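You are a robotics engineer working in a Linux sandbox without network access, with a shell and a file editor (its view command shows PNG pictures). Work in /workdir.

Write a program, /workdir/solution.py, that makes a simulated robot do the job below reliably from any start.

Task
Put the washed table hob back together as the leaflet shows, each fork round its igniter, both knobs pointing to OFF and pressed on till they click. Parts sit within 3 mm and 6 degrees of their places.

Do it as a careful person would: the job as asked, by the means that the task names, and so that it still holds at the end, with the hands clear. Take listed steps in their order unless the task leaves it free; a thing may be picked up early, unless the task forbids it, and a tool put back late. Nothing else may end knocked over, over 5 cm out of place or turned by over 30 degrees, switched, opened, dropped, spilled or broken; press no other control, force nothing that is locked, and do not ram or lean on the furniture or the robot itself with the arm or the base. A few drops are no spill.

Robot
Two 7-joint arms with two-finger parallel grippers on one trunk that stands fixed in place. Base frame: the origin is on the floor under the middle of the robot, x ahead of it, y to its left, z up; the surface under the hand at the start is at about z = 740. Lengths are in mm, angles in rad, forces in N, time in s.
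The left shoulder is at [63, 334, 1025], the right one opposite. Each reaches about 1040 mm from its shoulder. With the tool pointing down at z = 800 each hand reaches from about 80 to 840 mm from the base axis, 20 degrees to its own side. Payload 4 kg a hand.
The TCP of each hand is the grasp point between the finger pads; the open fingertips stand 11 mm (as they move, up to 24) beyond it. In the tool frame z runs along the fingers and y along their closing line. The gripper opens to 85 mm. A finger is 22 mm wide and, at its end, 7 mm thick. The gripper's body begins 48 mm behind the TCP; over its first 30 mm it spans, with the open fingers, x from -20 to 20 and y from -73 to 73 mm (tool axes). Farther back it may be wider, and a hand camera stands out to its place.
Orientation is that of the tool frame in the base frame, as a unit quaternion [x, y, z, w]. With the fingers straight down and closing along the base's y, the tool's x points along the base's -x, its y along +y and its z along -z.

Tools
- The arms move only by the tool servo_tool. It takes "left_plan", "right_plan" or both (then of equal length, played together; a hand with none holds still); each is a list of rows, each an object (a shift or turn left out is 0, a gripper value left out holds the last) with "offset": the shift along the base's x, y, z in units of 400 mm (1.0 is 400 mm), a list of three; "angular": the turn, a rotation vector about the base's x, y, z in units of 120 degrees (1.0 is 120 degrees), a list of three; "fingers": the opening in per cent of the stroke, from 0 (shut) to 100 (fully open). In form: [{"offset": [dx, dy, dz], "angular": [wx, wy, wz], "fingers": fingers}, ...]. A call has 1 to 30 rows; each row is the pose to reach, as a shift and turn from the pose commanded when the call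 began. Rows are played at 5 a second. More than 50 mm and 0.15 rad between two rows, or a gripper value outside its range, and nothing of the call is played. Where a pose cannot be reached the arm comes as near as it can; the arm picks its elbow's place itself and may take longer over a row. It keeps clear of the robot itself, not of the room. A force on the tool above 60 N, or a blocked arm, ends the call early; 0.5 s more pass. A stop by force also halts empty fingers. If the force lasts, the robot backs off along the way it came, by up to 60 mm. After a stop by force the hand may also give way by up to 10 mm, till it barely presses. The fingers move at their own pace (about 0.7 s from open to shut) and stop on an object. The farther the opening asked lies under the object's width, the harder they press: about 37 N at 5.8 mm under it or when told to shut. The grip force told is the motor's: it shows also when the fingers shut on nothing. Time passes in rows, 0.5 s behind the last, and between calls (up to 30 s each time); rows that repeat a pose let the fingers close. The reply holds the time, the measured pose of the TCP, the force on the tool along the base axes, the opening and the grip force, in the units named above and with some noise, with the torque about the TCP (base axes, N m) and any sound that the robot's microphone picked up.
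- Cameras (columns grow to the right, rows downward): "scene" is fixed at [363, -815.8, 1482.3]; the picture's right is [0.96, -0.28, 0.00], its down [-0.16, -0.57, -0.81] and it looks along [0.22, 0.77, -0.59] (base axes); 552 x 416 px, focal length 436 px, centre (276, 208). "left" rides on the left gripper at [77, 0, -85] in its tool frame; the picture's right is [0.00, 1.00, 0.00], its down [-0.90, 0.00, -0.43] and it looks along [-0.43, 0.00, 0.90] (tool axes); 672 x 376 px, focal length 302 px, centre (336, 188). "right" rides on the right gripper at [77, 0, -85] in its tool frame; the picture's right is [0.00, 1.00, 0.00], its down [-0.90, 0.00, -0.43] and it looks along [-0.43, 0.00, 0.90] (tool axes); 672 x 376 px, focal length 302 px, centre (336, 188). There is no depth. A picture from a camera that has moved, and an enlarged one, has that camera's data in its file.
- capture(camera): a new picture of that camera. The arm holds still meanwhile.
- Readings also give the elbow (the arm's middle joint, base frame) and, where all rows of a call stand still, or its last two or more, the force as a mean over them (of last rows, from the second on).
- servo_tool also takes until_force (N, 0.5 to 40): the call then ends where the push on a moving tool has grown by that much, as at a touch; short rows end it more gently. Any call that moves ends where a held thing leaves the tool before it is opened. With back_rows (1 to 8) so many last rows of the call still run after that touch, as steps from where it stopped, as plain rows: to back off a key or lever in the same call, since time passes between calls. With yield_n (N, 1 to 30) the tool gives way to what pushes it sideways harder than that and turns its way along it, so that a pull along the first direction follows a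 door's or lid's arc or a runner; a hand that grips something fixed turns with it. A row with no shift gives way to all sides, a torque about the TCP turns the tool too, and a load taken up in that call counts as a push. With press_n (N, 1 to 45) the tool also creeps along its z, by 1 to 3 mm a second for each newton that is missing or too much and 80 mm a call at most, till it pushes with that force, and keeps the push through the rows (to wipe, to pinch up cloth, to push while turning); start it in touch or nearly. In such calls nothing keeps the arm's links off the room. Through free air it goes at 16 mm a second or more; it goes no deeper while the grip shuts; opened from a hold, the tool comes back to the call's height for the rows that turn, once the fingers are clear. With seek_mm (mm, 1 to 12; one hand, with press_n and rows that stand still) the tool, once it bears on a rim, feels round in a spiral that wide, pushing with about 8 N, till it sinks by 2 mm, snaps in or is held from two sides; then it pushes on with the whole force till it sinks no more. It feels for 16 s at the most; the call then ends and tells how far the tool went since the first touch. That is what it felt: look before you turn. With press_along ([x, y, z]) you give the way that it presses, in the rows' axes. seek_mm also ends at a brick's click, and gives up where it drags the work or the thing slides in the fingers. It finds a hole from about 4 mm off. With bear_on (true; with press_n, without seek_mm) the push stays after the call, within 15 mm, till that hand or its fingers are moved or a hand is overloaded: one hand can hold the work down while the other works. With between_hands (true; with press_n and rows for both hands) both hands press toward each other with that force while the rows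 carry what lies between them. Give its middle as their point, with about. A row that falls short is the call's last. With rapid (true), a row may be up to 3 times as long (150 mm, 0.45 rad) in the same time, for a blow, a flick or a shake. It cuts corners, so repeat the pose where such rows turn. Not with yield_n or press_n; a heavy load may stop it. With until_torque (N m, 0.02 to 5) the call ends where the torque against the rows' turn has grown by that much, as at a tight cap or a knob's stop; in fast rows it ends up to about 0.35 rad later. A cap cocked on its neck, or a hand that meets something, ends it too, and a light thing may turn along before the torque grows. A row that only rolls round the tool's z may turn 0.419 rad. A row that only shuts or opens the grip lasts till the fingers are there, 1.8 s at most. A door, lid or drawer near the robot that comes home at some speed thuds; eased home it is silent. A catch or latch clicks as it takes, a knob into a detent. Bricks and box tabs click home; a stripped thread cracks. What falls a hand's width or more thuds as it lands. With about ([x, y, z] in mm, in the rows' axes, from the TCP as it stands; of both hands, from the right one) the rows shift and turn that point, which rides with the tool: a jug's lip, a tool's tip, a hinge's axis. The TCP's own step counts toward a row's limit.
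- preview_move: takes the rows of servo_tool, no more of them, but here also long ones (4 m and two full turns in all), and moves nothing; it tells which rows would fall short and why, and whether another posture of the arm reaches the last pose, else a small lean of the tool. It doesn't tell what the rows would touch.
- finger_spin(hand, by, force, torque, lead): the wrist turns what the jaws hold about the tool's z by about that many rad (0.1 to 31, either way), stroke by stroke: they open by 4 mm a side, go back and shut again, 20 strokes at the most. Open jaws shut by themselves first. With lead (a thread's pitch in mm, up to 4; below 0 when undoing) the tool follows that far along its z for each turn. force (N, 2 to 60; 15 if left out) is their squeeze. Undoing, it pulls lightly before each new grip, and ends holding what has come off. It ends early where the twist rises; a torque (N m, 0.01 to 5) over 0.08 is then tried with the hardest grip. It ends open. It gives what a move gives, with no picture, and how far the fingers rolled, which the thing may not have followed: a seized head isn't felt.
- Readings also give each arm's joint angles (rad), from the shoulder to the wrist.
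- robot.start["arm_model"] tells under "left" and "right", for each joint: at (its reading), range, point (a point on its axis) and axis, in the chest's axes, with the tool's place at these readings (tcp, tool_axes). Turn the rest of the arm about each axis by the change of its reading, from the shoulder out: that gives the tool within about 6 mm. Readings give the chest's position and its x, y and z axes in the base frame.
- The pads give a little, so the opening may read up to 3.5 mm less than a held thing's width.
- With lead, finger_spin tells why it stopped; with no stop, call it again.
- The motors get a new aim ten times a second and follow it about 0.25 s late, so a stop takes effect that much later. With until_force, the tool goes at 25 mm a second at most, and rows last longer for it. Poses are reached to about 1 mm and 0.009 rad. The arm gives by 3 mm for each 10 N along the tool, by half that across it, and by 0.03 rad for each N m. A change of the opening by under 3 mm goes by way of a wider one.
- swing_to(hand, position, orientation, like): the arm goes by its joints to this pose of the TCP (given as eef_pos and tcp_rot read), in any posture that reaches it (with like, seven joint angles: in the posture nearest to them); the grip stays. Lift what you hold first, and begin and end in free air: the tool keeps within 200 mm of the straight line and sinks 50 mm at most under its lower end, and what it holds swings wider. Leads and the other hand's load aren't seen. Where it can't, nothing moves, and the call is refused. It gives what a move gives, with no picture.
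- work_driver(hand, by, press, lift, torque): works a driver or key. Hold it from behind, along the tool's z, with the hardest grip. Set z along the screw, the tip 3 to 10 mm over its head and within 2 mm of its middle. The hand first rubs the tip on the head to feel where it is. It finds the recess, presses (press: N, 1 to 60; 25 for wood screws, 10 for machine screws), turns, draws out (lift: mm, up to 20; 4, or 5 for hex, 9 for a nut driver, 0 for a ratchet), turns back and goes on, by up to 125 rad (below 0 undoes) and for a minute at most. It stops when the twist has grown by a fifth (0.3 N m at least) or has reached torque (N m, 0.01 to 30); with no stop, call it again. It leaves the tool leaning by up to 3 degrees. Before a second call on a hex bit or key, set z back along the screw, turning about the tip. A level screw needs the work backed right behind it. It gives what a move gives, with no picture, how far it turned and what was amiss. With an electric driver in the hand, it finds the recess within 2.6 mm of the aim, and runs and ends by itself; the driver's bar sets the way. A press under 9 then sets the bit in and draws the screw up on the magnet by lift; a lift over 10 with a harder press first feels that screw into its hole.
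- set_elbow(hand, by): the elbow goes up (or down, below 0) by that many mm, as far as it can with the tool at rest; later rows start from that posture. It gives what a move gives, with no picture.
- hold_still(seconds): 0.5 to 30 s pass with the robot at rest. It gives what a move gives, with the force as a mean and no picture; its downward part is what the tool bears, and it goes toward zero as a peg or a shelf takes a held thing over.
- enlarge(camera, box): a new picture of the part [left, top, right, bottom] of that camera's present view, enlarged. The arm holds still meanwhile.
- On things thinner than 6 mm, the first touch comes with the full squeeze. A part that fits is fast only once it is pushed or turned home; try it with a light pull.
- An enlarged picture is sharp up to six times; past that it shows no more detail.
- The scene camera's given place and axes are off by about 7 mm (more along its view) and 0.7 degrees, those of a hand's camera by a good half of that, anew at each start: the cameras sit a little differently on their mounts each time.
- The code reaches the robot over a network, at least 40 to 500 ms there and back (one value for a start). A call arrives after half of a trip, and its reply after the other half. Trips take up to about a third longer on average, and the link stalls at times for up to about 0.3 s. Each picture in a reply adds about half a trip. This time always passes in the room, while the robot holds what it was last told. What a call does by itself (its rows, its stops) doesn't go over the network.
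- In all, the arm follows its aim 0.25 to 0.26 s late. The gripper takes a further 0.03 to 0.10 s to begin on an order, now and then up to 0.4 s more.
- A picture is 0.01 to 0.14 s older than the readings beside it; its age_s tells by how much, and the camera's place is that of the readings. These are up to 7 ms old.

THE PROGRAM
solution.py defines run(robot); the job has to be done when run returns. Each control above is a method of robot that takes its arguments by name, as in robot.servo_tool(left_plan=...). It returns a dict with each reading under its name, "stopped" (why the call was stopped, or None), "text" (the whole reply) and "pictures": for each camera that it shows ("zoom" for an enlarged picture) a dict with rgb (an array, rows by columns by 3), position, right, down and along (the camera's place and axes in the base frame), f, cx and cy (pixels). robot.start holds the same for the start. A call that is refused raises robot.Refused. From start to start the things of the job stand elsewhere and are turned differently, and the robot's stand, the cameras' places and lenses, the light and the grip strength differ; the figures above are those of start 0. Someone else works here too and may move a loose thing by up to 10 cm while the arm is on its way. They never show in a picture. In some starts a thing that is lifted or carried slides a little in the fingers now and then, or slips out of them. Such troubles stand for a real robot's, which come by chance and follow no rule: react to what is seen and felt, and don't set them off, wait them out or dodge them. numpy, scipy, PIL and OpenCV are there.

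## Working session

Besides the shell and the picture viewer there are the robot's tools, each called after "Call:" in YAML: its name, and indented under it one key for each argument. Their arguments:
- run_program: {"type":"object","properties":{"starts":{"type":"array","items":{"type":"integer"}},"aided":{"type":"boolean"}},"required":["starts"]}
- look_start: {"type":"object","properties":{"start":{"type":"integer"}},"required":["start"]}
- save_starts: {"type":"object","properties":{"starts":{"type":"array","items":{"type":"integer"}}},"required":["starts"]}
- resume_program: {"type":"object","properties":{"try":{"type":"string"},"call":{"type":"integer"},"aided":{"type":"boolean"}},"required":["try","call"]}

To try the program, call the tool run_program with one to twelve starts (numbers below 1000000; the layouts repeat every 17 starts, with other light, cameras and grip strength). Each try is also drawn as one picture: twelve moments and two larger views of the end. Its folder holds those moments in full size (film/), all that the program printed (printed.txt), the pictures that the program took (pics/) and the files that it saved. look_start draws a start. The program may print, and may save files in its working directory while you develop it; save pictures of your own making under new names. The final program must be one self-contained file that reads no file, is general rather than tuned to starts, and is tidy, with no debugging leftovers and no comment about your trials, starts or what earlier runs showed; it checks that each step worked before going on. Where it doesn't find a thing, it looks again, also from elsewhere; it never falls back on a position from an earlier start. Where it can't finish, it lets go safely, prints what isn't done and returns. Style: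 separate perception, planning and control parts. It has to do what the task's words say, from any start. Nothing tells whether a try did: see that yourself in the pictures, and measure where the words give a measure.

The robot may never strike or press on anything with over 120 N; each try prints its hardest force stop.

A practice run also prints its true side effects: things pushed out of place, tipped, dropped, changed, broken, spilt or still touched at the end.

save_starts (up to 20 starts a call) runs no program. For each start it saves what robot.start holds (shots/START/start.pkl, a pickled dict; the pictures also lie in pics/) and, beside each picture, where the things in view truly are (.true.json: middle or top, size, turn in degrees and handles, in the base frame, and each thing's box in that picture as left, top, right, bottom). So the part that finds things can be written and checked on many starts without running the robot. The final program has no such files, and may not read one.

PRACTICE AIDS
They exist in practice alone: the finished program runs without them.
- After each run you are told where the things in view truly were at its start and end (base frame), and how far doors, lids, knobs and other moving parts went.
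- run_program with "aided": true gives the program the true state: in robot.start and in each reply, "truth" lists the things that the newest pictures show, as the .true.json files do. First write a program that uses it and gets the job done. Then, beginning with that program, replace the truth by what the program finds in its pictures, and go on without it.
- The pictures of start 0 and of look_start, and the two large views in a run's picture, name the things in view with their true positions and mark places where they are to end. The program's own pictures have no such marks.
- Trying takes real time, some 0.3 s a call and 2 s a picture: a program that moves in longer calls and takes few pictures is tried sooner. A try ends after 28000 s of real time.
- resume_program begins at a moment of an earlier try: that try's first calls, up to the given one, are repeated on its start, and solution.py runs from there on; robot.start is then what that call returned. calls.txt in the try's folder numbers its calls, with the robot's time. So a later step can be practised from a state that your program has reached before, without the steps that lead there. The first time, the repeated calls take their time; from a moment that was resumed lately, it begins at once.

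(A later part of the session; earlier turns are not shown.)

```bash
cd /workdir && ls && wc -l src/* && cat build.sh && cat src/a_head.py src/b_models.py
```

```text
base.py
build.sh
cal.py
data
dev_tail.py
dims.py
drop_tail.py
ds.py
e1.py
ed.py
er.py
er2.py
ev.py
fe.py
fh.py
flip_tail.py
geo.py
geo2.py
geo3.py
geo4.py
head.py
kin.py
lg.py
mont.py
mt.py
mt2.py
pics
prof.py
runs
sf.py
shots
sl.py
sol.py
sol_before_tidy.py
solution.py
src
src_flip1
src_noflip
src_old
st.py
start0
sv.py
t1.py
t10.py
t11.py
t12.py
t13.py
t14.py
t15.py
t16.py
t17.py
t18.py
t19.py
t2.py
t20.py
t21.py
t22.py
t23.py
t24.py
t25.py
t26.py
t27.py
t28.py
t29.py
t3.py
t30.py
t31.py
t32.py
t33.py
t34.py
t35.py
t36.py
t37.py
t38.py
t39.py
t4.py
t40.py
t41.py
t5.py
t6.py
t7.py
t8.py
t9.py
tj.py
tk.py
tp.py
tr.py
tune.py
tv.py
unused.py
v
x1.py
x2.py
x3.py
x_tail.py
zv.py
   88 src/a_head.py
  172 src/b_models.py
  476 src/c_perception.py
  323 src/d_planning.py
  239 src/e_control.py
  385 src/f_job.py
 1683 total
cd /workdir; cat src/[a-z]_*.py > sol.py
if [ "$1" = dev ]; then cat sol.py dev_tail.py > solution.py; fi
if [ "$1" = final ]; then cp sol.py solution.py; fi
if [ "$1" = drop ]; then cat sol.py dev_tail.py drop_tail.py > solution.py; fi
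"""Puts the washed table hob back together in the order of its leaflet.

The hand cameras find the hob and the parts by fitting edge models to their pictures. Each part is looked at again
before it is gripped, while it is held and once it is seated; one that slipped, was moved or fell over is sought anew.

Lengths are in mm and angles in degrees. A pose is a 4x4 matrix in the base frame.
"""
import contextlib
import itertools
from dataclasses import dataclass, replace

import cv2
import numpy as np
from scipy import ndimage
from scipy.optimize import least_squares
from scipy.spatial.transform import Rotation

TABLE_Z = 740.0
WORK_AREA = np.array([(220.0, -560.0), (1040.0, 840.0)])


# ======================================================================================
# Geometry
# ======================================================================================

def pose(position=(0, 0, 0), yaw=0.0, rotation=None):
    matrix = np.eye(4)
    matrix[:3, :3] = Rotation.from_euler('z', yaw, degrees=True).as_matrix() if rotation is None else rotation
    matrix[:3, 3] = position
    return matrix


def inverse(matrix):
    return pose(-matrix[:3, 3] @ matrix[:3, :3], rotation=matrix[:3, :3].T)


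def transform(matrix, points):
    return np.asarray(points, float) @ matrix[:3, :3].T + matrix[:3, 3]


def nudged(matrix, step):
    """The pose shifted by step[:3] and turned about its origin by step[3:]."""
    turn = Rotation.from_rotvec(step[3:], degrees=True).as_matrix()
    return pose(matrix[:3, 3] + step[:3], rotation=turn @ matrix[:3, :3])


def moved_about(pivot, step):
    """The rigid motion that takes a step along and about the axes of a pivot."""
    return pivot @ nudged(np.eye(4), step) @ inverse(pivot)


def motion(start, goal):
    """The step by which `nudged` turns the one pose into the other."""
    return np.r_[(goal - start)[:3, 3], Rotation.from_matrix(goal[:3, :3] @ start[:3, :3].T).as_rotvec(degrees=True)]


def gap(first, second):
    """By how many mm and degrees two poses differ."""
    return np.linalg.norm(motion(first, second).reshape(2, 3), axis=1)


def straight(start, goal, step):
    """Evenly spaced poses after the start, up to the goal."""
    count = 1 + int(max(gap(start, goal) / (step, 8.2)))
    return [nudged(start, motion(start, goal) * (index + 1) / count) for index in range(count)]


def wrap(angle, period=360.0):
    return (angle + period / 2) % period - period / 2


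def heading(matrix):
    return np.degrees(np.arctan2(matrix[1, 0], matrix[0, 0]))


def tilt(matrix):
    return np.degrees(np.arccos(np.clip(matrix[2, 2], -1, 1)))


def apart(first, second):
    """The level distance between two poses."""
    return np.linalg.norm(first[:2, 3] - second[:2, 3])


def direction(angle):
    return np.array([np.cos(np.radians(angle)), np.sin(np.radians(angle)), 0.0])


# ======================================================================================
# What the things look like. A thing's origin is the middle of its underside, and its x axis
# points along its fork, stripe or prong. The hob's points from the spindles to the burners.
# ======================================================================================

STRIPE, STRAIGHT, ROUND, FAR_HALF, NEAR_HALF = range(5)


def circle(radius, z, sort=ROUND):
    """Edge samples: rows of position, tangent and sort.

    Some circles show clearly on one half only. A stripe's edge is lighter on its left.
    """
    angle = np.linspace(0, 2 * np.pi, int(np.clip(2 * radius, 16, 90)), endpoint=False)
    cos, sin, one = np.cos(angle), np.sin(angle), np.ones_like(angle)
    return np.c_[radius * cos, radius * sin, z * one, -sin, cos, 0 * one, sort * one]


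def line(start, end, count, yaw=0.0, sort=STRAIGHT):
    start, end = transform(pose(yaw=yaw), [start, end])
    tangent = (end - start) / np.linalg.norm(end - start)
    share = (np.arange(count)[:, None] + 0.5) / count
    return np.c_[start + share * (end - start), np.tile(tangent, (count, 1)), np.full(count, sort)]


def rails(x0, x1, offsets, z, count, yaw=0.0):
    """Pairs of edges along x, at these offsets to either side."""
    return [line((x0, side * y, z), (x1, side * y, z), count, yaw) for y in offsets for side in (-1, 1)]


def tube(inner, outer, z0, z1, x=0.0):
    return 'tube', pose((x, 0, 0)), (inner, outer, z0, z1)


def block(x0, x1, y0, y1, z0, z1, yaw=0.0):
    return 'block', pose(yaw=yaw), (x0, x1, y0, y1, z0, z1)


@dataclass(eq=False)
class Shape:
    name: str
    kind: str
    radius: float           # of the round body
    height: float
    solids: list
    edges: np.ndarray
    period: float = 0       # the turn after which the outline repeats, 0 for a round one
    marks: tuple = None     # (radii, height) of the circles by which it is first spotted
    face: tuple = None      # (radius, height) of a circle on its top, whose colour tells it from other kinds
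    reverse: 'Shape' = None  # the same part the other way up, if it is small enough to fall that way
    overturned: bool = False

    def __post_init__(self):
        self.edges = np.vstack(self.edges)

    @property
    def sides(self):
        return (self, self.reverse) if self.reverse else (self,)

    def with_underside(self, edges, period=0, **looks):
        """Adds what the part looks like upside down, turned about its x axis."""
        solids = [(kind, frame, (*size[:-2], self.height - size[-1], self.height - size[-2]))
                  for kind, frame, size in self.solids]
        self.reverse = replace(self, name='overturned ' + self.name, solids=solids, edges=edges, period=period,
                               reverse=self, overturned=True, **looks)
        return self


def pan_shape():
    solids = [tube(42.4, 44, 0, 4), tube(44, 69, 0, 2), tube(74, 77, 6, 10)]
    edges = [circle(42.4, 4.15), circle(42.8, 0, FAR_HALF), circle(44.5, 2.1, NEAR_HALF), circle(68.9, 2),
             circle(76.9, 10.2)]
    return Shape('drip pan', 'pan', 77, 10, solids, edges, marks=((43.2, 77.5), 5), face=(55, 2))


def head_shape(size, radius):
    bore, boss, rim = radius - 15.1, radius - 9.7, radius - 0.35
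    solids = [tube(bore, boss, 0, 21.5), tube(bore, boss - 1.3, 21.5, 23.1), tube(bore, rim, 9.5, 19)]
    solids += [block(radius - 1, 40, y, y + 2.6, 10, 14) for y in (-6.45, 3.85)]
    edges = [circle(bore, 23.2), circle(boss - 1.3, 23.1), circle(boss, 21.5, FAR_HALF), circle(boss, 19),
             circle(rim, 19.1), circle(rim, 9.5, NEAR_HALF), *rails(radius + 1, 40, (3.85, 6.45), 14, 7)]
    shape = Shape(size + ' burner head', 'head', radius, 23, solids, edges,
                  period=360, marks=((radius, bore), 20), face=(0.82 * radius, 19))
    edges = [circle(bore, 23), circle(boss, 23), circle(rim, 13.5), circle(rim, 4, NEAR_HALF),
             *rails(radius + 1, 40, (3.85, 6.45), 13, 7)]
    return shape.with_underside(edges, period=360, marks=((radius, bore), 17), face=(0.82 * radius, 13.5))


def ring_shape(size, radius):
    inner, outer, teeth = radius - 8.6, radius - 0.35, int(radius) - 5
    solids = [tube(inner, outer, 0, 4), tube(inner + 1, outer - 0.2, 4, 11)]
    edges = [circle(outer, 0), circle(inner + 0.1, 0.2), circle(outer - 0.1, 11.1), circle(inner + 0.9, 11.1)]
    for yaw in np.arange(teeth) * 360 / teeth:
        edges += rails(inner + 2, radius - 1, (1.45,), 11.2, 2, yaw)
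    shape = Shape(size + ' flame ring', 'ring', radius, 11, solids, edges,
                  period=360 / teeth, marks=((radius, inner), 4), face=(0.85 * radius, 9))
    edges = [circle(outer, 11), circle(inner, 11), circle(outer, 7, NEAR_HALF), circle(inner, 7, FAR_HALF)]
    return shape.with_underside(edges, marks=((radius, inner), 11), face=(0.85 * radius, 11))


def cover_shape(size, radius):
    boss = radius - 11.7
    solids = [tube(0, boss, 0, 6), tube(0, radius - 0.1, 6, 12.5), tube(0, radius - 1.7, 12.5, 14)]
    edges = [circle(radius - 0.1, 12.6), circle(radius - 1.7, 14, NEAR_HALF), circle(radius - 0.1, 6, NEAR_HALF)]
    shape = Shape(size + ' flame cover', 'cover', radius, 14, solids, edges,
                  marks=((radius,), 10), face=(0.6 * radius, 14))
    edges = [circle(radius - 0.1, 8), circle(boss, 14), circle(radius - 0.1, 1.5, NEAR_HALF)]
    return shape.with_underside(edges, marks=((radius,), 8), face=(0.7 * boss, 14))


def support_shape():
    solids = [tube(79.4, 87.1, 0, 5.6)]
    edges = [circle(radius, z) for radius in (79.4, 87.1) for z in (0.1, 5.7)]
    for yaw in range(0, 360, 90):
        solids += [block(36, 86, -3.3, 3.3, 51.5, 59.1, yaw), block(80, 86, -3.3, 3.3, 0, 59.1, yaw)]
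        edges += rails(37, 85, (3.3,), 59.1, 8, yaw) + rails(37, 79, (3.3,), 51.5, 7, yaw)
    return Shape('pan support', 'support', 87, 60, solids, edges, period=90, marks=((80, 87), 4), face=(83, 5))


def knob_shape():
    solids = [tube(0, 17.8, 0, 12.5), block(-16.8, 16.8, -5.6, 5.6, 12.5, 28)]
    edges = [circle(17.8, 12.6), circle(17.75, 0), *rails(-16, 16, (5.6,), 28, 12)]
    edges += [line((x, -4.5, 28), (x, 4.5, 28), 4) for x in (-16.8, 16.8)]
    stripe = [(16.8, 1.55, 28.4), (3, 1.55, 28.4), (3, -1.55, 28.4), (16.8, -1.55, 28.4)]
    edges += [line(start, end, count, sort=STRIPE) for start, end, count in zip(stripe, stripe[1:], (16, 3, 16))]
    shape = Shape('hob knob', 'knob', 18, 28, solids, edges, period=360, marks=((18,), 8), face=(12.6, 12.5))
    edges = [circle(17.8, 28), circle(17.8, 15.5), circle(3.3, 28)]
    return shape.with_underside(edges, marks=((18,), 26), face=(12, 28))


def burner_shape(size, radius):
    """The dark disc on the hob with its cup and igniter."""
    inner, outer = radius - 8.7, radius - 4.1
    solids = [tube(0, 41, 0, 4), tube(inner, outer, 4, 15.2), tube(0, 2.5, 4, 30, x=-35)]
    edges = [circle(41, 0), circle(41, 4), circle(inner, 15.2), circle(outer, 15.7)]
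    return Shape(size + ' burner', 'fixture', 41, 30, solids, edges)


def spindle_shape():
    """A knob's spindle with the tick that marks OFF."""
    edges = [circle(3, 0), circle(3, 14), *rails(20.3, 25, (0.6,), 0, 5)]
    return Shape('spindle', 'fixture', 3, 14, [tube(0, 3, 0, 14)], edges)


def hob_shape():
    edges = rails(-140, 85, (199,), 48.5, 20) + [line((x, -190, 48.5), (x, 190, 48.5), 30) for x in (-150, 95)]
    return Shape('table hob', 'fixture', 250, HOB_TOP, [block(-150, 95, -199, 199, 0, 48.5)], edges, period=360)


HOB_TOP = 50.0              # above the table
BURNER_RADIUS = {'large': 29.0, 'small': 23.0}
BURNER_AT = {'large': pose((0, 102, HOB_TOP)), 'small': pose((0, -102, HOB_TOP))}
SPINDLE_AT = {'large': pose((-120, 40, HOB_TOP)), 'small': pose((-120, -40, HOB_TOP))}
HOB, SPINDLE, PAN, SUPPORT, KNOB = hob_shape(), spindle_shape(), pan_shape(), support_shape(), knob_shape()
BURNERS = {size: burner_shape(size, radius) for size, radius in BURNER_RADIUS.items()}
HEADS = {size: head_shape(size, radius) for size, radius in BURNER_RADIUS.items()}
RINGS = {size: ring_shape(size, radius) for size, radius in BURNER_RADIUS.items()}
COVERS = {size: cover_shape(size, radius + 1) for size, radius in BURNER_RADIUS.items()}


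@dataclass(eq=False)
class Thing:
    shape: Shape
    place: np.ndarray = None    # None while it is not known
    fixed: bool = False         # part of the hob, or seated on it


def fingertip_reach(width):
    """How far the fingertips stand beyond the TCP at this opening."""
    return np.interp(width, [0, 20, 34, 46, 58, 70, 85], [24.1, 24, 23.2, 21.6, 19.3, 16, 11])
```

```bash
cd /workdir && cat src/c_perception.py
```

```text
# ======================================================================================
# Perception: edge models fitted to the pictures of the hand cameras
# ======================================================================================

CAMERA_MOUNT = pose((76.85, 0, -85), rotation=Rotation.from_euler('xz', [-25.5, 90], degrees=True).as_matrix())

# The share of a thing's outline that a clear picture confirms.
CLEAR_SCORE = {'pan': 0.7, 'head': 0.7, 'ring': 0.5, 'cover': 0.76, 'support': 0.75, 'knob': 0.7, 'fixture': 0.75}

# How far a fit may plausibly shift along, and turn about, each axis.
LYING = (30, 30, 0, 0, 0, 20)
LOOSE = (5, 5, 5, 5, 5, 10)
ADRIFT = (10, 10, 15, 10, 10, 0)
PROPPED = (5, 5, 1, 1, 1, 10)
# The same about the finger pads for a part that is held: in a firm grip, and when it slips.
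GIVE_AND_SLIP = {'body': ((1, 0.4, 1, 0.7, 1.5, 1), (4, 0.3, 5, 0.7, 10, 7)),
                 'rim': ((1.5, 0.7, 1.5, 2, 1.5, 1), (2, 0.7, 2, 6, 7, 1.5))}


def camera_pose(picture):
    left, _, right = np.linalg.svd(np.array([picture['right'], picture['down'], picture['along']]).T)
    return pose(picture['position'], rotation=left @ right)


def edge_fields(rgb):
    """Two complex images: twice the direction across the edges (of size 1 on a clear one), and the rise in light."""
    image = np.log(cv2.GaussianBlur(rgb, (0, 0), 1.0) + 25)
    dx, dy = (cv2.Sobel(image, cv2.CV_32F, *order, scale=1 / 8) for order in ((1, 0), (0, 1)))
    xx, yy, xy = (dx * dx).sum(2), (dy * dy).sum(2), (dx * dy).sum(2)
    return (xx - yy + 2j * xy) / (xx + yy + 0.07 ** 2), dx.sum(2) + 1j * dy.sum(2)


def sample(image, pixels):
    """The image's values at pixel positions, given as an array of two or three axes."""
    grid = np.float32(pixels - 0.5).reshape(-1, pixels.shape[-2], 2)
    values = cv2.remap(image, grid, None, cv2.INTER_LINEAR, borderMode=cv2.BORDER_REPLICATE)
    return values.reshape(pixels.shape[:-1] + image.shape[2:])


def hidden_by(shape, place, points, eye):
    """Which of the points the shape hides from the eye."""
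    hidden = np.zeros(len(points), bool)
    for kind, frame, size in shape.solids:
        local = inverse(place @ frame)
        start = transform(local, points)
        ray = transform(local, eye) - start
        ray = ray / np.linalg.norm(ray, axis=1, keepdims=True) + 1e-9
        bounds = np.reshape(size[2:] if kind == 'tube' else size, (-1, 2)) + (0.15, -0.15)
        axes = slice(3 - len(bounds), 3)
        cuts = (bounds.T[:, None] - start[:, axes]) / ray[:, axes]
        enter, leave = np.maximum(cuts.min(0).max(1), 0), cuts.max(0).min(1)
        hit = enter < leave
        if kind == 'tube':
            nearest = np.clip(-(start * ray)[:, :2].sum(1) / (ray[:, :2] ** 2).sum(1), enter, leave)
            radii = [np.hypot(*(start + along[:, None] * ray)[:, :2].T) for along in (nearest, enter, leave)]
            hit &= (radii[0] < size[1] - 0.15) & (np.maximum(radii[1], radii[2]) > size[0] + 0.15)
        hidden |= hit
    return hidden


@dataclass
class Outline:
    points: np.ndarray
    pixels: np.ndarray
    normals: np.ndarray
    stripe: np.ndarray
    cover: float            # the share of the unhidden edges that is in view


class View:
    """A picture of a hand camera. `correction` is the camera's true pose in its stated frame."""

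    def __init__(self, picture, tool, width, correction):
        self.stated, self.tool, self.width = tool @ CAMERA_MOUNT, tool, width
        self.focal, self.centre = picture['f'], np.array([picture['cx'], picture['cy']])
        self.rgb = np.float32(picture['rgb'])
        self.smooth = cv2.GaussianBlur(self.rgb, (0, 0), 0.7)
        self.field, self.rise = edge_fields(self.rgb)
        self.correct(correction)

    def correct(self, correction):
        self.camera = self.stated @ correction
        self.eye, self.from_base = self.camera[:3, 3], inverse(self.camera)
        self.open = np.zeros(self.rgb.shape[:2], np.uint8)
        self.open[2:-2, 2:-2] = 1
        for outline in self.finger_outlines():
            cv2.fillConvexPoly(self.open, cv2.convexHull(np.int32(self.project(transform(self.tool, outline)))), 0)

    def finger_outlines(self):
        tip, half = fingertip_reach(self.width), self.width / 2
        sections = [(tip, 11.5, half - 1, half + 8), (tip - 30, 12, half - 1, half + 15),
                    (tip - 48, 15, half - 5, half + 30), (-55, 21, half / 3, 66 + half / 6)]
        for side, pair in itertools.product((-1, 1), zip(sections, sections[1:])):
            yield [(x, side * y, z) for z, wide, *span in pair for x in (-wide, wide) for y in span]

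    def project(self, points):
        local = transform(self.from_base, points)
        return self.centre + self.focal * local[..., :2] / np.maximum(local[..., 2:], 1.0)

    def on_level(self, pixel, z):
        """The point at height z that a pixel shows."""
        ray = self.camera[:3, :3] @ np.r_[(pixel - self.centre) / self.focal, 1]
        return self.eye + ray * (z - self.eye[2]) / ray[2]

    def index(self, pixels):
        return tuple(np.int32(np.clip(pixels[..., 1 - axis], 0, size - 1)) for axis, size in enumerate(self.open.shape))

    def shows(self, pixels):
        """Which pixels lie in the picture and beside the fingers."""
        return self.open[self.index(pixels)] > 0

    def colours(self, points):
        pixels = self.project(points)
        return sample(self.smooth, pixels)[self.shows(pixels)]

    def trace(self, points, tangents, sorts, cover=1.0):
        pixels = self.project(points)
        along = self.project(points + 0.1 * tangents) - pixels
        normals = along[:, ::-1] * (1, -1) / (np.linalg.norm(along, axis=1, keepdims=True) + 1e-9)
        return Outline(points, pixels, normals, sorts == STRIPE, cover)

    def outline(self, shape, place, others=(), edges=None):
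        """The shape's edges as far as they show, with the other things in front of it."""
        edges = shape.edges if edges is None else edges
        points, sorts = transform(place, edges[:, :3]), edges[:, 6]
        sight = transform(inverse(place), self.eye) - edges[:, :3]
        near = (sight[:, 0] * edges[:, 4] - sight[:, 1] * edges[:, 3]) / np.linalg.norm(sight, axis=1) > 0.15
        facing = ~hidden_by(shape, place, points, self.eye) & (sorts != np.where(near, FAR_HALF, NEAR_HALF))
        keep = facing & self.shows(self.project(points))
        for other in others:
            if apart(place, other.place) < shape.radius + other.shape.radius + 80:
                keep &= ~hidden_by(other.shape, other.place, points, self.eye)
        cover = keep.sum() / max(facing.sum(), 1)
        return self.trace(points[keep], edges[keep, 3:6] @ place[:3, :3].T, sorts[keep], cover)

    def agreement(self, outline, shifts=0.0):
        """How well the picture's edges run along the outline's, from -1 to 1 for each of its points."""
        index = self.index(outline.pixels + shifts)
        across = outline.normals[:, 0] - 1j * outline.normals[:, 1]
        merit = (self.field[index] * across ** 2).real * self.open[index]
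        if outline.stripe.any():
            merit[outline.stripe & ((self.rise[index] * across).real < 0)] = -0.3
        return merit

    def nearest_edges(self, outline, reach):
        """For each point, the distance along its normal to the best edge nearby, and that edge's weight."""
        steps = np.arange(-reach - 1, reach + 1.01, 0.5)
        profile = sample(self.smooth, outline.pixels[:, None] + steps[:, None] * outline.normals[:, None])
        change = profile[:, 2:] - profile[:, :-2]
        slope = np.linalg.norm(change, axis=2) * ~(outline.stripe[:, None] & (change.sum(2) < 0))
        before, middle, after = slope[:, :-2], slope[:, 1:-1], slope[:, 2:]
        merit = np.sqrt(middle) * ((middle >= before) & (middle > after)) * np.exp(-(steps[2:-2] / reach) ** 2)
        best = np.arange(len(profile)), merit.argmax(1)
        bend = np.minimum(before[best] - 2 * middle[best] + after[best], -1e-6)
        distance = steps[2:-2][best[1]] + 0.5 * np.clip((before[best] - after[best]) / (2 * bend), -1, 1)
        return distance, np.maximum(self.agreement(outline, distance[:, None] * outline.normals), 0) * (merit[best] > 0)


@dataclass(eq=False)
class Sighting:
    shape: Shape
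    place: np.ndarray
    score: float            # the share of the outline in view that the picture confirms
    cover: float            # the share of the outline that is in view


def quality(sighting):
    """The score against that of a clear view of this kind of thing."""
    return sighting.score / CLEAR_SCORE[sighting.shape.kind]


def edge_slopes(view, outline, pivot):
    """By how many pixels each point of an outline moves along its normal for each of the six motions."""
    motions = [np.broadcast_to(axis, outline.points.shape) for axis in pivot[:3, :3].T]
    motions += [np.cross(np.radians(axis), outline.points - pivot[:3, 3]) for axis in pivot[:3, :3].T]
    moves = view.project(outline.points + 0.01 * np.array(motions)) - outline.pixels
    return 100 * (moves * outline.normals).sum(2).T


def refine(views, shape, place, freedom=LYING, others=(), pivot=None, reaches=(3, 2.5, 2, 1.5, 1.5)):
    """Pulls the shape's edges onto those in the pictures. It moves about the pivot, or else about its origin."""
    moved = np.zeros(6)
    for reach in (*reaches, None):
        outlines = {view: view.outline(shape, place, others) for view in views}
        cover = np.mean([outline.cover for outline in outlines.values()])
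        if min(len(outline.points) for outline in outlines.values()) < 12:
            return Sighting(shape, place, 0.0, cover)
        distance, weight = np.hstack([view.nearest_edges(outlines[view], reach or 1.5) for view in views])
        if reach is None:
            return Sighting(shape, place, np.mean(weight * np.exp(-distance ** 2 / 2)), cover)
        frame = pose(place[:3, 3]) if pivot is None else pivot
        slopes = np.vstack([edge_slopes(view, outlines[view], frame) for view in views]) * freedom
        step = np.zeros(6)
        for spread in (reach, reach / 2, reach / 3):
            weighted = slopes.T * weight / (1 + ((distance - slopes @ step) / spread) ** 2) ** 2
            step = np.linalg.solve(weighted @ slopes + np.eye(6), weighted @ distance - moved)
        moved += step
        place = moved_about(frame, step * freedom) @ place


def slide(view, shape, place, reach, others=(), edges=None):
    """Shifts the shape across the view, by up to `reach` mm, to where its edges agree best."""
    edges = shape.edges if edges is None else edges
    outline = view.outline(shape, place, others, edges[::1 + len(edges) // 250])
    if len(outline.points) < 12:
        return 0.0, place
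    middle = outline.points.mean(0)
    pixel_size = transform(view.from_base, middle)[2] / view.focal
    span = int(reach / pixel_size) + 1
    shifts = np.mgrid[-span:span + 1, -span:span + 1].reshape(2, -1).T
    merit = view.agreement(outline, shifts[:, None]).mean(1)
    shift = view.on_level(view.project(middle) + shifts[merit.argmax()], middle[2]) - middle
    return merit.max(), pose(shift) @ place


def headings(view, shape, place):
    """The three turns of the shape about its axis at which its straight edges agree best."""
    edges = shape.edges[shape.edges[:, 6] < ROUND]
    turns = [place @ pose(yaw=yaw) for yaw in wrap(np.arange(0, shape.period, 4.0), shape.period)]
    points = np.vstack([transform(turn, edges[:, :3]) for turn in turns])
    tangents = np.vstack([edges[:, 3:6] @ turn[:3, :3].T for turn in turns])
    outline = view.trace(points, tangents, np.tile(edges[:, 6], len(turns)))
    merits = view.agreement(outline).reshape(len(turns), -1).sum(1)
    peaks = merits >= ndimage.maximum_filter1d(merits, 1 + len(turns) // 20, mode='wrap')
    return [turns[index] for index in np.argsort(-merits) if peaks[index]][:3]


def locate(view, shape, place, reach, others=(), turned=True, freedom=LYING):
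    """Fits a thing that is within `reach` of this place. With `turned`, its heading is searched for too."""
    starts = [place]
    if turned and shape.period:
        place = slide(view, shape, place, reach, others, shape.edges[shape.edges[:, 6] >= ROUND])[1]
        starts, reach = [place, *headings(view, shape, place)], 4
    fits = [refine([view], shape, slide(view, shape, start, reach, others)[1], freedom, others) for start in starts]
    return max(fits, key=lambda fit: fit.score)


class FlatView:
    """A view's edges laid out on a plane, as far as it shows the area between two corners."""
    STEP = 1.5

    def __init__(self, view, plane, area=WORK_AREA):
        self.view, self.plane = view, plane
        coarse = np.mgrid[area[0][0]:area[1][0]:15, area[0][1]:area[1][1]:15].reshape(2, -1).T
        coarse = np.vstack([coarse[self.shows(coarse)], np.clip(view.eye[:2], *area)])
        self.corner = coarse.min(0) - 15
        size = np.int32((np.ptp(coarse, axis=0) + 30) / self.STEP)
        cells = self.corner + self.STEP * np.indices(size).transpose(1, 2, 0)
        self.shown = cv2.erode(np.float32(self.shows(cells)), np.ones((3, 3)))
        self.field = edge_fields(sample(view.rgb, view.project(self.points(cells))))[0] * self.shown

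    def points(self, cells):
        return transform(self.plane, np.insert(cells, 2, 0, axis=-1))

    def shows(self, cells):
        eye = transform(inverse(self.plane), self.view.eye)
        steep = np.linalg.norm(cells - eye[:2], axis=-1) < 1.5 * eye[2]
        return steep & self.view.shows(self.view.project(self.points(cells)))

    def circles(self, radii, count):
        """The middles of the clearest sets of circles with these radii, and how clear each set is."""
        span = int(max(radii) / self.STEP) + 2
        rows, columns = np.mgrid[-span:span + 1, -span:span + 1]
        band = sum(np.exp(-(np.hypot(rows, columns) - radius / self.STEP) ** 2) for radius in radii)
        kernel = band * np.exp(2j * np.arctan2(rows, columns))

        def spread(image, weights):
            return cv2.filter2D(np.float32(image), -1, np.float32(weights), borderType=cv2.BORDER_CONSTANT)

        merit = spread(self.field.real, kernel.real) + spread(self.field.imag, kernel.imag)
        merit /= np.maximum(spread(self.shown, band), 0.6 * band.sum())
        peaks = np.argwhere((merit > 0.18) & (merit == cv2.dilate(merit, np.ones((15, 15)))))
        peaks = peaks[np.argsort(-merit[tuple(peaks.T)])[:count]]
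        return self.points(self.corner + self.STEP * peaks), merit[tuple(peaks.T)]


def looks_like(view, shape, place, table):
    """Whether the top face at this place has the shape's colour, judged against the table's colour."""
    radius, z = shape.face
    colours = view.colours(transform(place, circle(radius, z)[:, :3]))
    if len(colours) < 5:
        return False
    red, green, blue = np.log((np.median(colours, axis=0) + 8) / (table + 8))
    light, grey = (red + green + blue) / 3, red - blue < -0.15
    if shape.kind == 'cover':       # its top is plain, unlike the other dark things
        face = np.vstack([circle(share * radius, z)[:, :3] for share in (0.33, 0.58, 0.83, 1.08)])
        pixels = view.project(transform(place, face))
        if (np.abs(view.field[view.index(pixels)]) * view.shows(pixels)).mean() > 0.2:
            return False
    if shape.kind == 'ring':        # brass, or its glare
        return green - blue > 0.12 or (light > 0.3 and green - blue > -0.17)
    if shape.kind in ('pan', 'head'):
        return grey and light > -0.8
    return light < -0.7 or (grey and light < 0.4)


def table_colour(view):
    points = np.mgrid[300:600:10, -300:650:10, TABLE_Z:TABLE_Z + 1].reshape(3, -1).T
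    return np.median(view.colours(points), axis=0)


def likelier_side(view, table, shape, place, reach, others, freedom):
    """Fits a part either way up. It counts as overturned only where that fits clearly better."""
    def merit(fit):
        return quality(fit) - 0.07 * fit.shape.overturned + 0.2 * looks_like(view, fit.shape, fit.place, table)

    return max((locate(view, side, place, reach, others, freedom=freedom) for side in shape.sides), key=merit)


def find_parts(view, table, shapes, others):
    """The parts that stand on the table. Where several kinds fit one spot, the best fit counts."""
    flat, sightings = FlatView(view, pose((0, 0, TABLE_Z + 10))), []
    for shape in shapes:
        radii, height = shape.marks
        for spot in flat.circles(radii, 10)[0]:
            place = pose(view.on_level(view.project(spot), TABLE_Z + height) - (0, 0, height))
            if looks_like(view, shape, place, table):
                fit = locate(view, shape, place, 5, others)
                if quality(fit) > 0.65 and fit.cover > 0.55 and looks_like(view, shape, fit.place, table):
                    sightings.append(fit)
    sightings.sort(key=lambda fit: -quality(fit))
    return [fit for rank, fit in enumerate(sightings)
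            if all(apart(fit.place, better.place) > 25 for better in sightings[:rank])]


def fallen_places(view, shape, near):
    """Poses round a point, at any height and with some tilt, whose circles show in the view."""
    radii, height = shape.marks
    slopes = (52,) if shape is KNOB.reverse else (11, 22)       # a knob tips over onto its bar and its skirt
    tilts = [np.zeros(3)] + [slope * direction(yaw) for slope in slopes for yaw in np.arange(0, 360, 660 / slope)]
    for turn in Rotation.from_rotvec(tilts, degrees=True).as_matrix():
        flat = FlatView(view, pose(np.r_[near[:2], TABLE_Z + 60], rotation=turn), np.array([(-170, -170), (170, 170)]))
        for scale in np.geomspace(0.72, 1.35, int(6 + shape.radius / 4)):
            for spot in flat.circles(np.multiply(radii, scale), 6)[0]:
                place = pose(view.eye + (spot - view.eye) / scale, rotation=turn) @ pose((0, 0, -height))
                if -8 < place[2, 3] - TABLE_Z < 115:
                    yield place


def find_fallen(views, shape, near, others):
    """The best fit of a part that may lie askew on other things, or None. `views` maps views to table colours."""
    round_part, fits = replace(shape, edges=[shape.edges[shape.edges[:, 6] >= ROUND]]), []
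    for view, table in views.items():
        places = [place for place in fallen_places(view, shape, near) if looks_like(view, shape, place, table)
                  and all(other.shape.kind != shape.kind or apart(other.place, place) > 15 for other in others)]
        reaches = {each: 2 if each is view else 6 for each in views}
        places.sort(key=lambda place: -sum(slide(each, round_part, place, reaches[each])[0] for each in views))
        tried = []
        for place in places:
            if len(tried) < 24 and sum(apart(place, other) < 20 for other in tried) < 6:
                tried.append(place)
                place = refine(views, round_part, place, ADRIFT, others, reaches=(8, 6, 4, 3, 2, 1.5)).place
                for start in headings(view, shape, place) if shape.period else [place]:
                    fit = refine(views, shape, start, LOOSE, others)
                    if fit.cover > 0.5 and looks_like(view, shape, fit.place, table):
                        fits.append(fit)
    best = max(fits, key=quality, default=None)
    return best if best and quality(best) > 0.65 else None


def hob_things(place):
    """The hob's body, its burners and its spindles."""
    return ([Thing(HOB, place, True)] + [Thing(BURNERS[size], place @ at, True) for size, at in BURNER_AT.items()]
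            + [Thing(SPINDLE, place @ at, True) for at in SPINDLE_AT.values()])


def find_hob(view):
    """The hob's pose, from two dark discs at the right distance and the outline round them; or None."""
    spacing = apart(*BURNER_AT.values())
    burner_edges = [BURNERS[size].edges + np.r_[at[:3, 3], 0, 0, 0, 0] for size, at in BURNER_AT.items()]
    whole = replace(HOB, edges=[HOB.edges, *burner_edges])
    discs, fits = FlatView(view, pose((0, 0, TABLE_Z + HOB_TOP + 3))).circles((41,), 6)[0][:, :2], []
    for large, small in itertools.permutations(discs, 2):
        if abs(np.linalg.norm(large - small) - spacing) < 14:
            yaw = np.degrees(np.arctan2(*(large - small)[::-1])) - 90
            place = pose(np.r_[(large + small) / 2, TABLE_Z], yaw)
            body = refine([view], HOB, place, reaches=(8, 6, 4, 3, 2))
            if apart(body.place, place) < 10:
                fits.append((body.score, refine([view], whole, place)))
    score, best = max(fits, key=lambda fit: fit[0], default=(0, None))
    return best.place if score > 0.3 and best.cover > 0.5 else None


def likeliest_shift(views, things, shifts):
    """Of several motions of a group of things, the one that agrees with the views. The first has a head start."""
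    def support(shift):
        moved = [Thing(thing.shape, shift @ thing.place) for thing in things]
        fits = [locate(view, thing.shape, thing.place, 2, set(moved) - {thing}, turned=False)
                for view in views for thing in moved]
        return sum(fit.score * fit.cover for fit in fits) * (1.1 if shift is shifts[0] else 1)

    return max(shifts, key=support)


def calibrate(views, things):
    """Finds how the camera really sits on its mount, or None, from views of things at rest; and their true places.

    The things begin with those of `hob_things`.
    """
    step = np.zeros(6)
    for reach in (14, 5, 3):
        marks = []
        for view, (number, thing) in itertools.product(views, enumerate(things)):
            usable = thing.shape is not HOB and (thing.shape is not SPINDLE or reach < 10)
            if usable and view.outline(thing.shape, thing.place, things[:1]).cover > 0.65:
                fit = locate(view, thing.shape, thing.place, reach, things[:1], turned=False)
                if quality(fit) > 0.65 and fit.cover > 0.6:
                    point = view.outline(thing.shape, fit.place).points.mean(0)
                    marks.append((inverse(view.stated), number, point - fit.place[:3, 3], view.project(point), view))
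        if len(marks) < 12:
            return None

        def misfit(unknowns):
            undo, shifts = inverse(nudged(np.eye(4), unknowns[:6])), unknowns[6:].reshape(-1, 2)
            errors = []
            for to_camera, number, offset, pixel, view in marks:
                local = transform(undo @ to_camera, things[number].place[:3, 3] + offset + np.r_[shifts[number], 0])
                errors.append(view.centre + view.focal * local[:2] / local[2] - pixel)
            return np.r_[np.ravel(errors), unknowns[:6] / (20, 20, 40, 2, 2, 2), unknowns[6:] / 50]

        result = least_squares(misfit, np.r_[step, np.zeros(2 * len(things))], loss='soft_l1', f_scale=0.3)
        step = result.x[:6]
        for thing, shift in zip(things, result.x[6:].reshape(-1, 2)):
            thing.place = pose(np.r_[shift, 0]) @ thing.place
        large, small = things[1].place[:3, 3], things[2].place[:3, 3]
        hob = pose(np.r_[(large + small)[:2] / 2, TABLE_Z], np.degrees(np.arctan2(*(large - small)[1::-1])) - 90)
        for thing, fresh in zip(things, hob_things(hob)):
            thing.place = fresh.place
        for view in views:
            view.correct(nudged(np.eye(4), step))
    return nudged(np.eye(4), step) if np.median(np.abs(result.fun[:2 * len(marks)])) < 0.5 else None


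def best_spot(sightings):
    """Groups sightings of one shape by place, and gives the place with the most support; or None."""
    def support(group):
        return sum(quality(fit) * fit.cover - 0.55 for fit in group)

    groups = []
    for fit in sorted(sightings, key=lambda fit: -quality(fit) * fit.cover):
        group = next((group for group in groups if apart(group[0].place, fit.place) < 25), None)
        if group is None:
            groups.append([fit])
        else:
            group.append(fit)
    best = max(groups, key=support, default=[])
    return best[0].place if support(best) > 0.2 else None


def lies_flat(place):
    return place[2, 3] < TABLE_Z + 4 and tilt(place) < 4


def settled(place):
    """The pose, laid flat on the table if it is nearly so."""
    return pose(np.r_[place[:2, 3], TABLE_Z], heading(place)) if lies_flat(place) else place


def fit_held(view, shape, expected):
    """The pose of the part in the fingers, where it may have slid, turned or swung by a good deal."""
    pads = view.tool @ pose((0, 0, 18))
    give, slip = np.array(GIVE_AND_SLIP['rim' if shape is PAN else 'body'])
    firm = refine([view], shape, expected, give, pivot=pads)
    outline = view.outline(shape, expected, edges=shape.edges[::1 + len(shape.edges) // 200])
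    if len(outline.points) < 12:
        return firm
    steps = slip * np.random.default_rng(0).normal(size=(8000, 6)) * np.linspace(0.2, 1.2, 8000)[:, None]
    turns = Rotation.from_rotvec(steps[:, 3:], degrees=True).as_matrix()
    points = transform(inverse(pads), outline.points) @ turns.transpose(0, 2, 1) + steps[:, None, :3]
    merits = view.agreement(outline, view.project(transform(pads, points)) - outline.pixels).mean(1)
    fits = [refine([view], shape, moved_about(pads, step) @ expected, 2 * give, pivot=pads)
            for step in steps[np.argsort(-merits)[:12]]]
    better = [fit for fit in fits if fit.cover > 0.8 * firm.cover and fit.score > firm.score + 0.08]
    return max(better, key=quality, default=firm)
```

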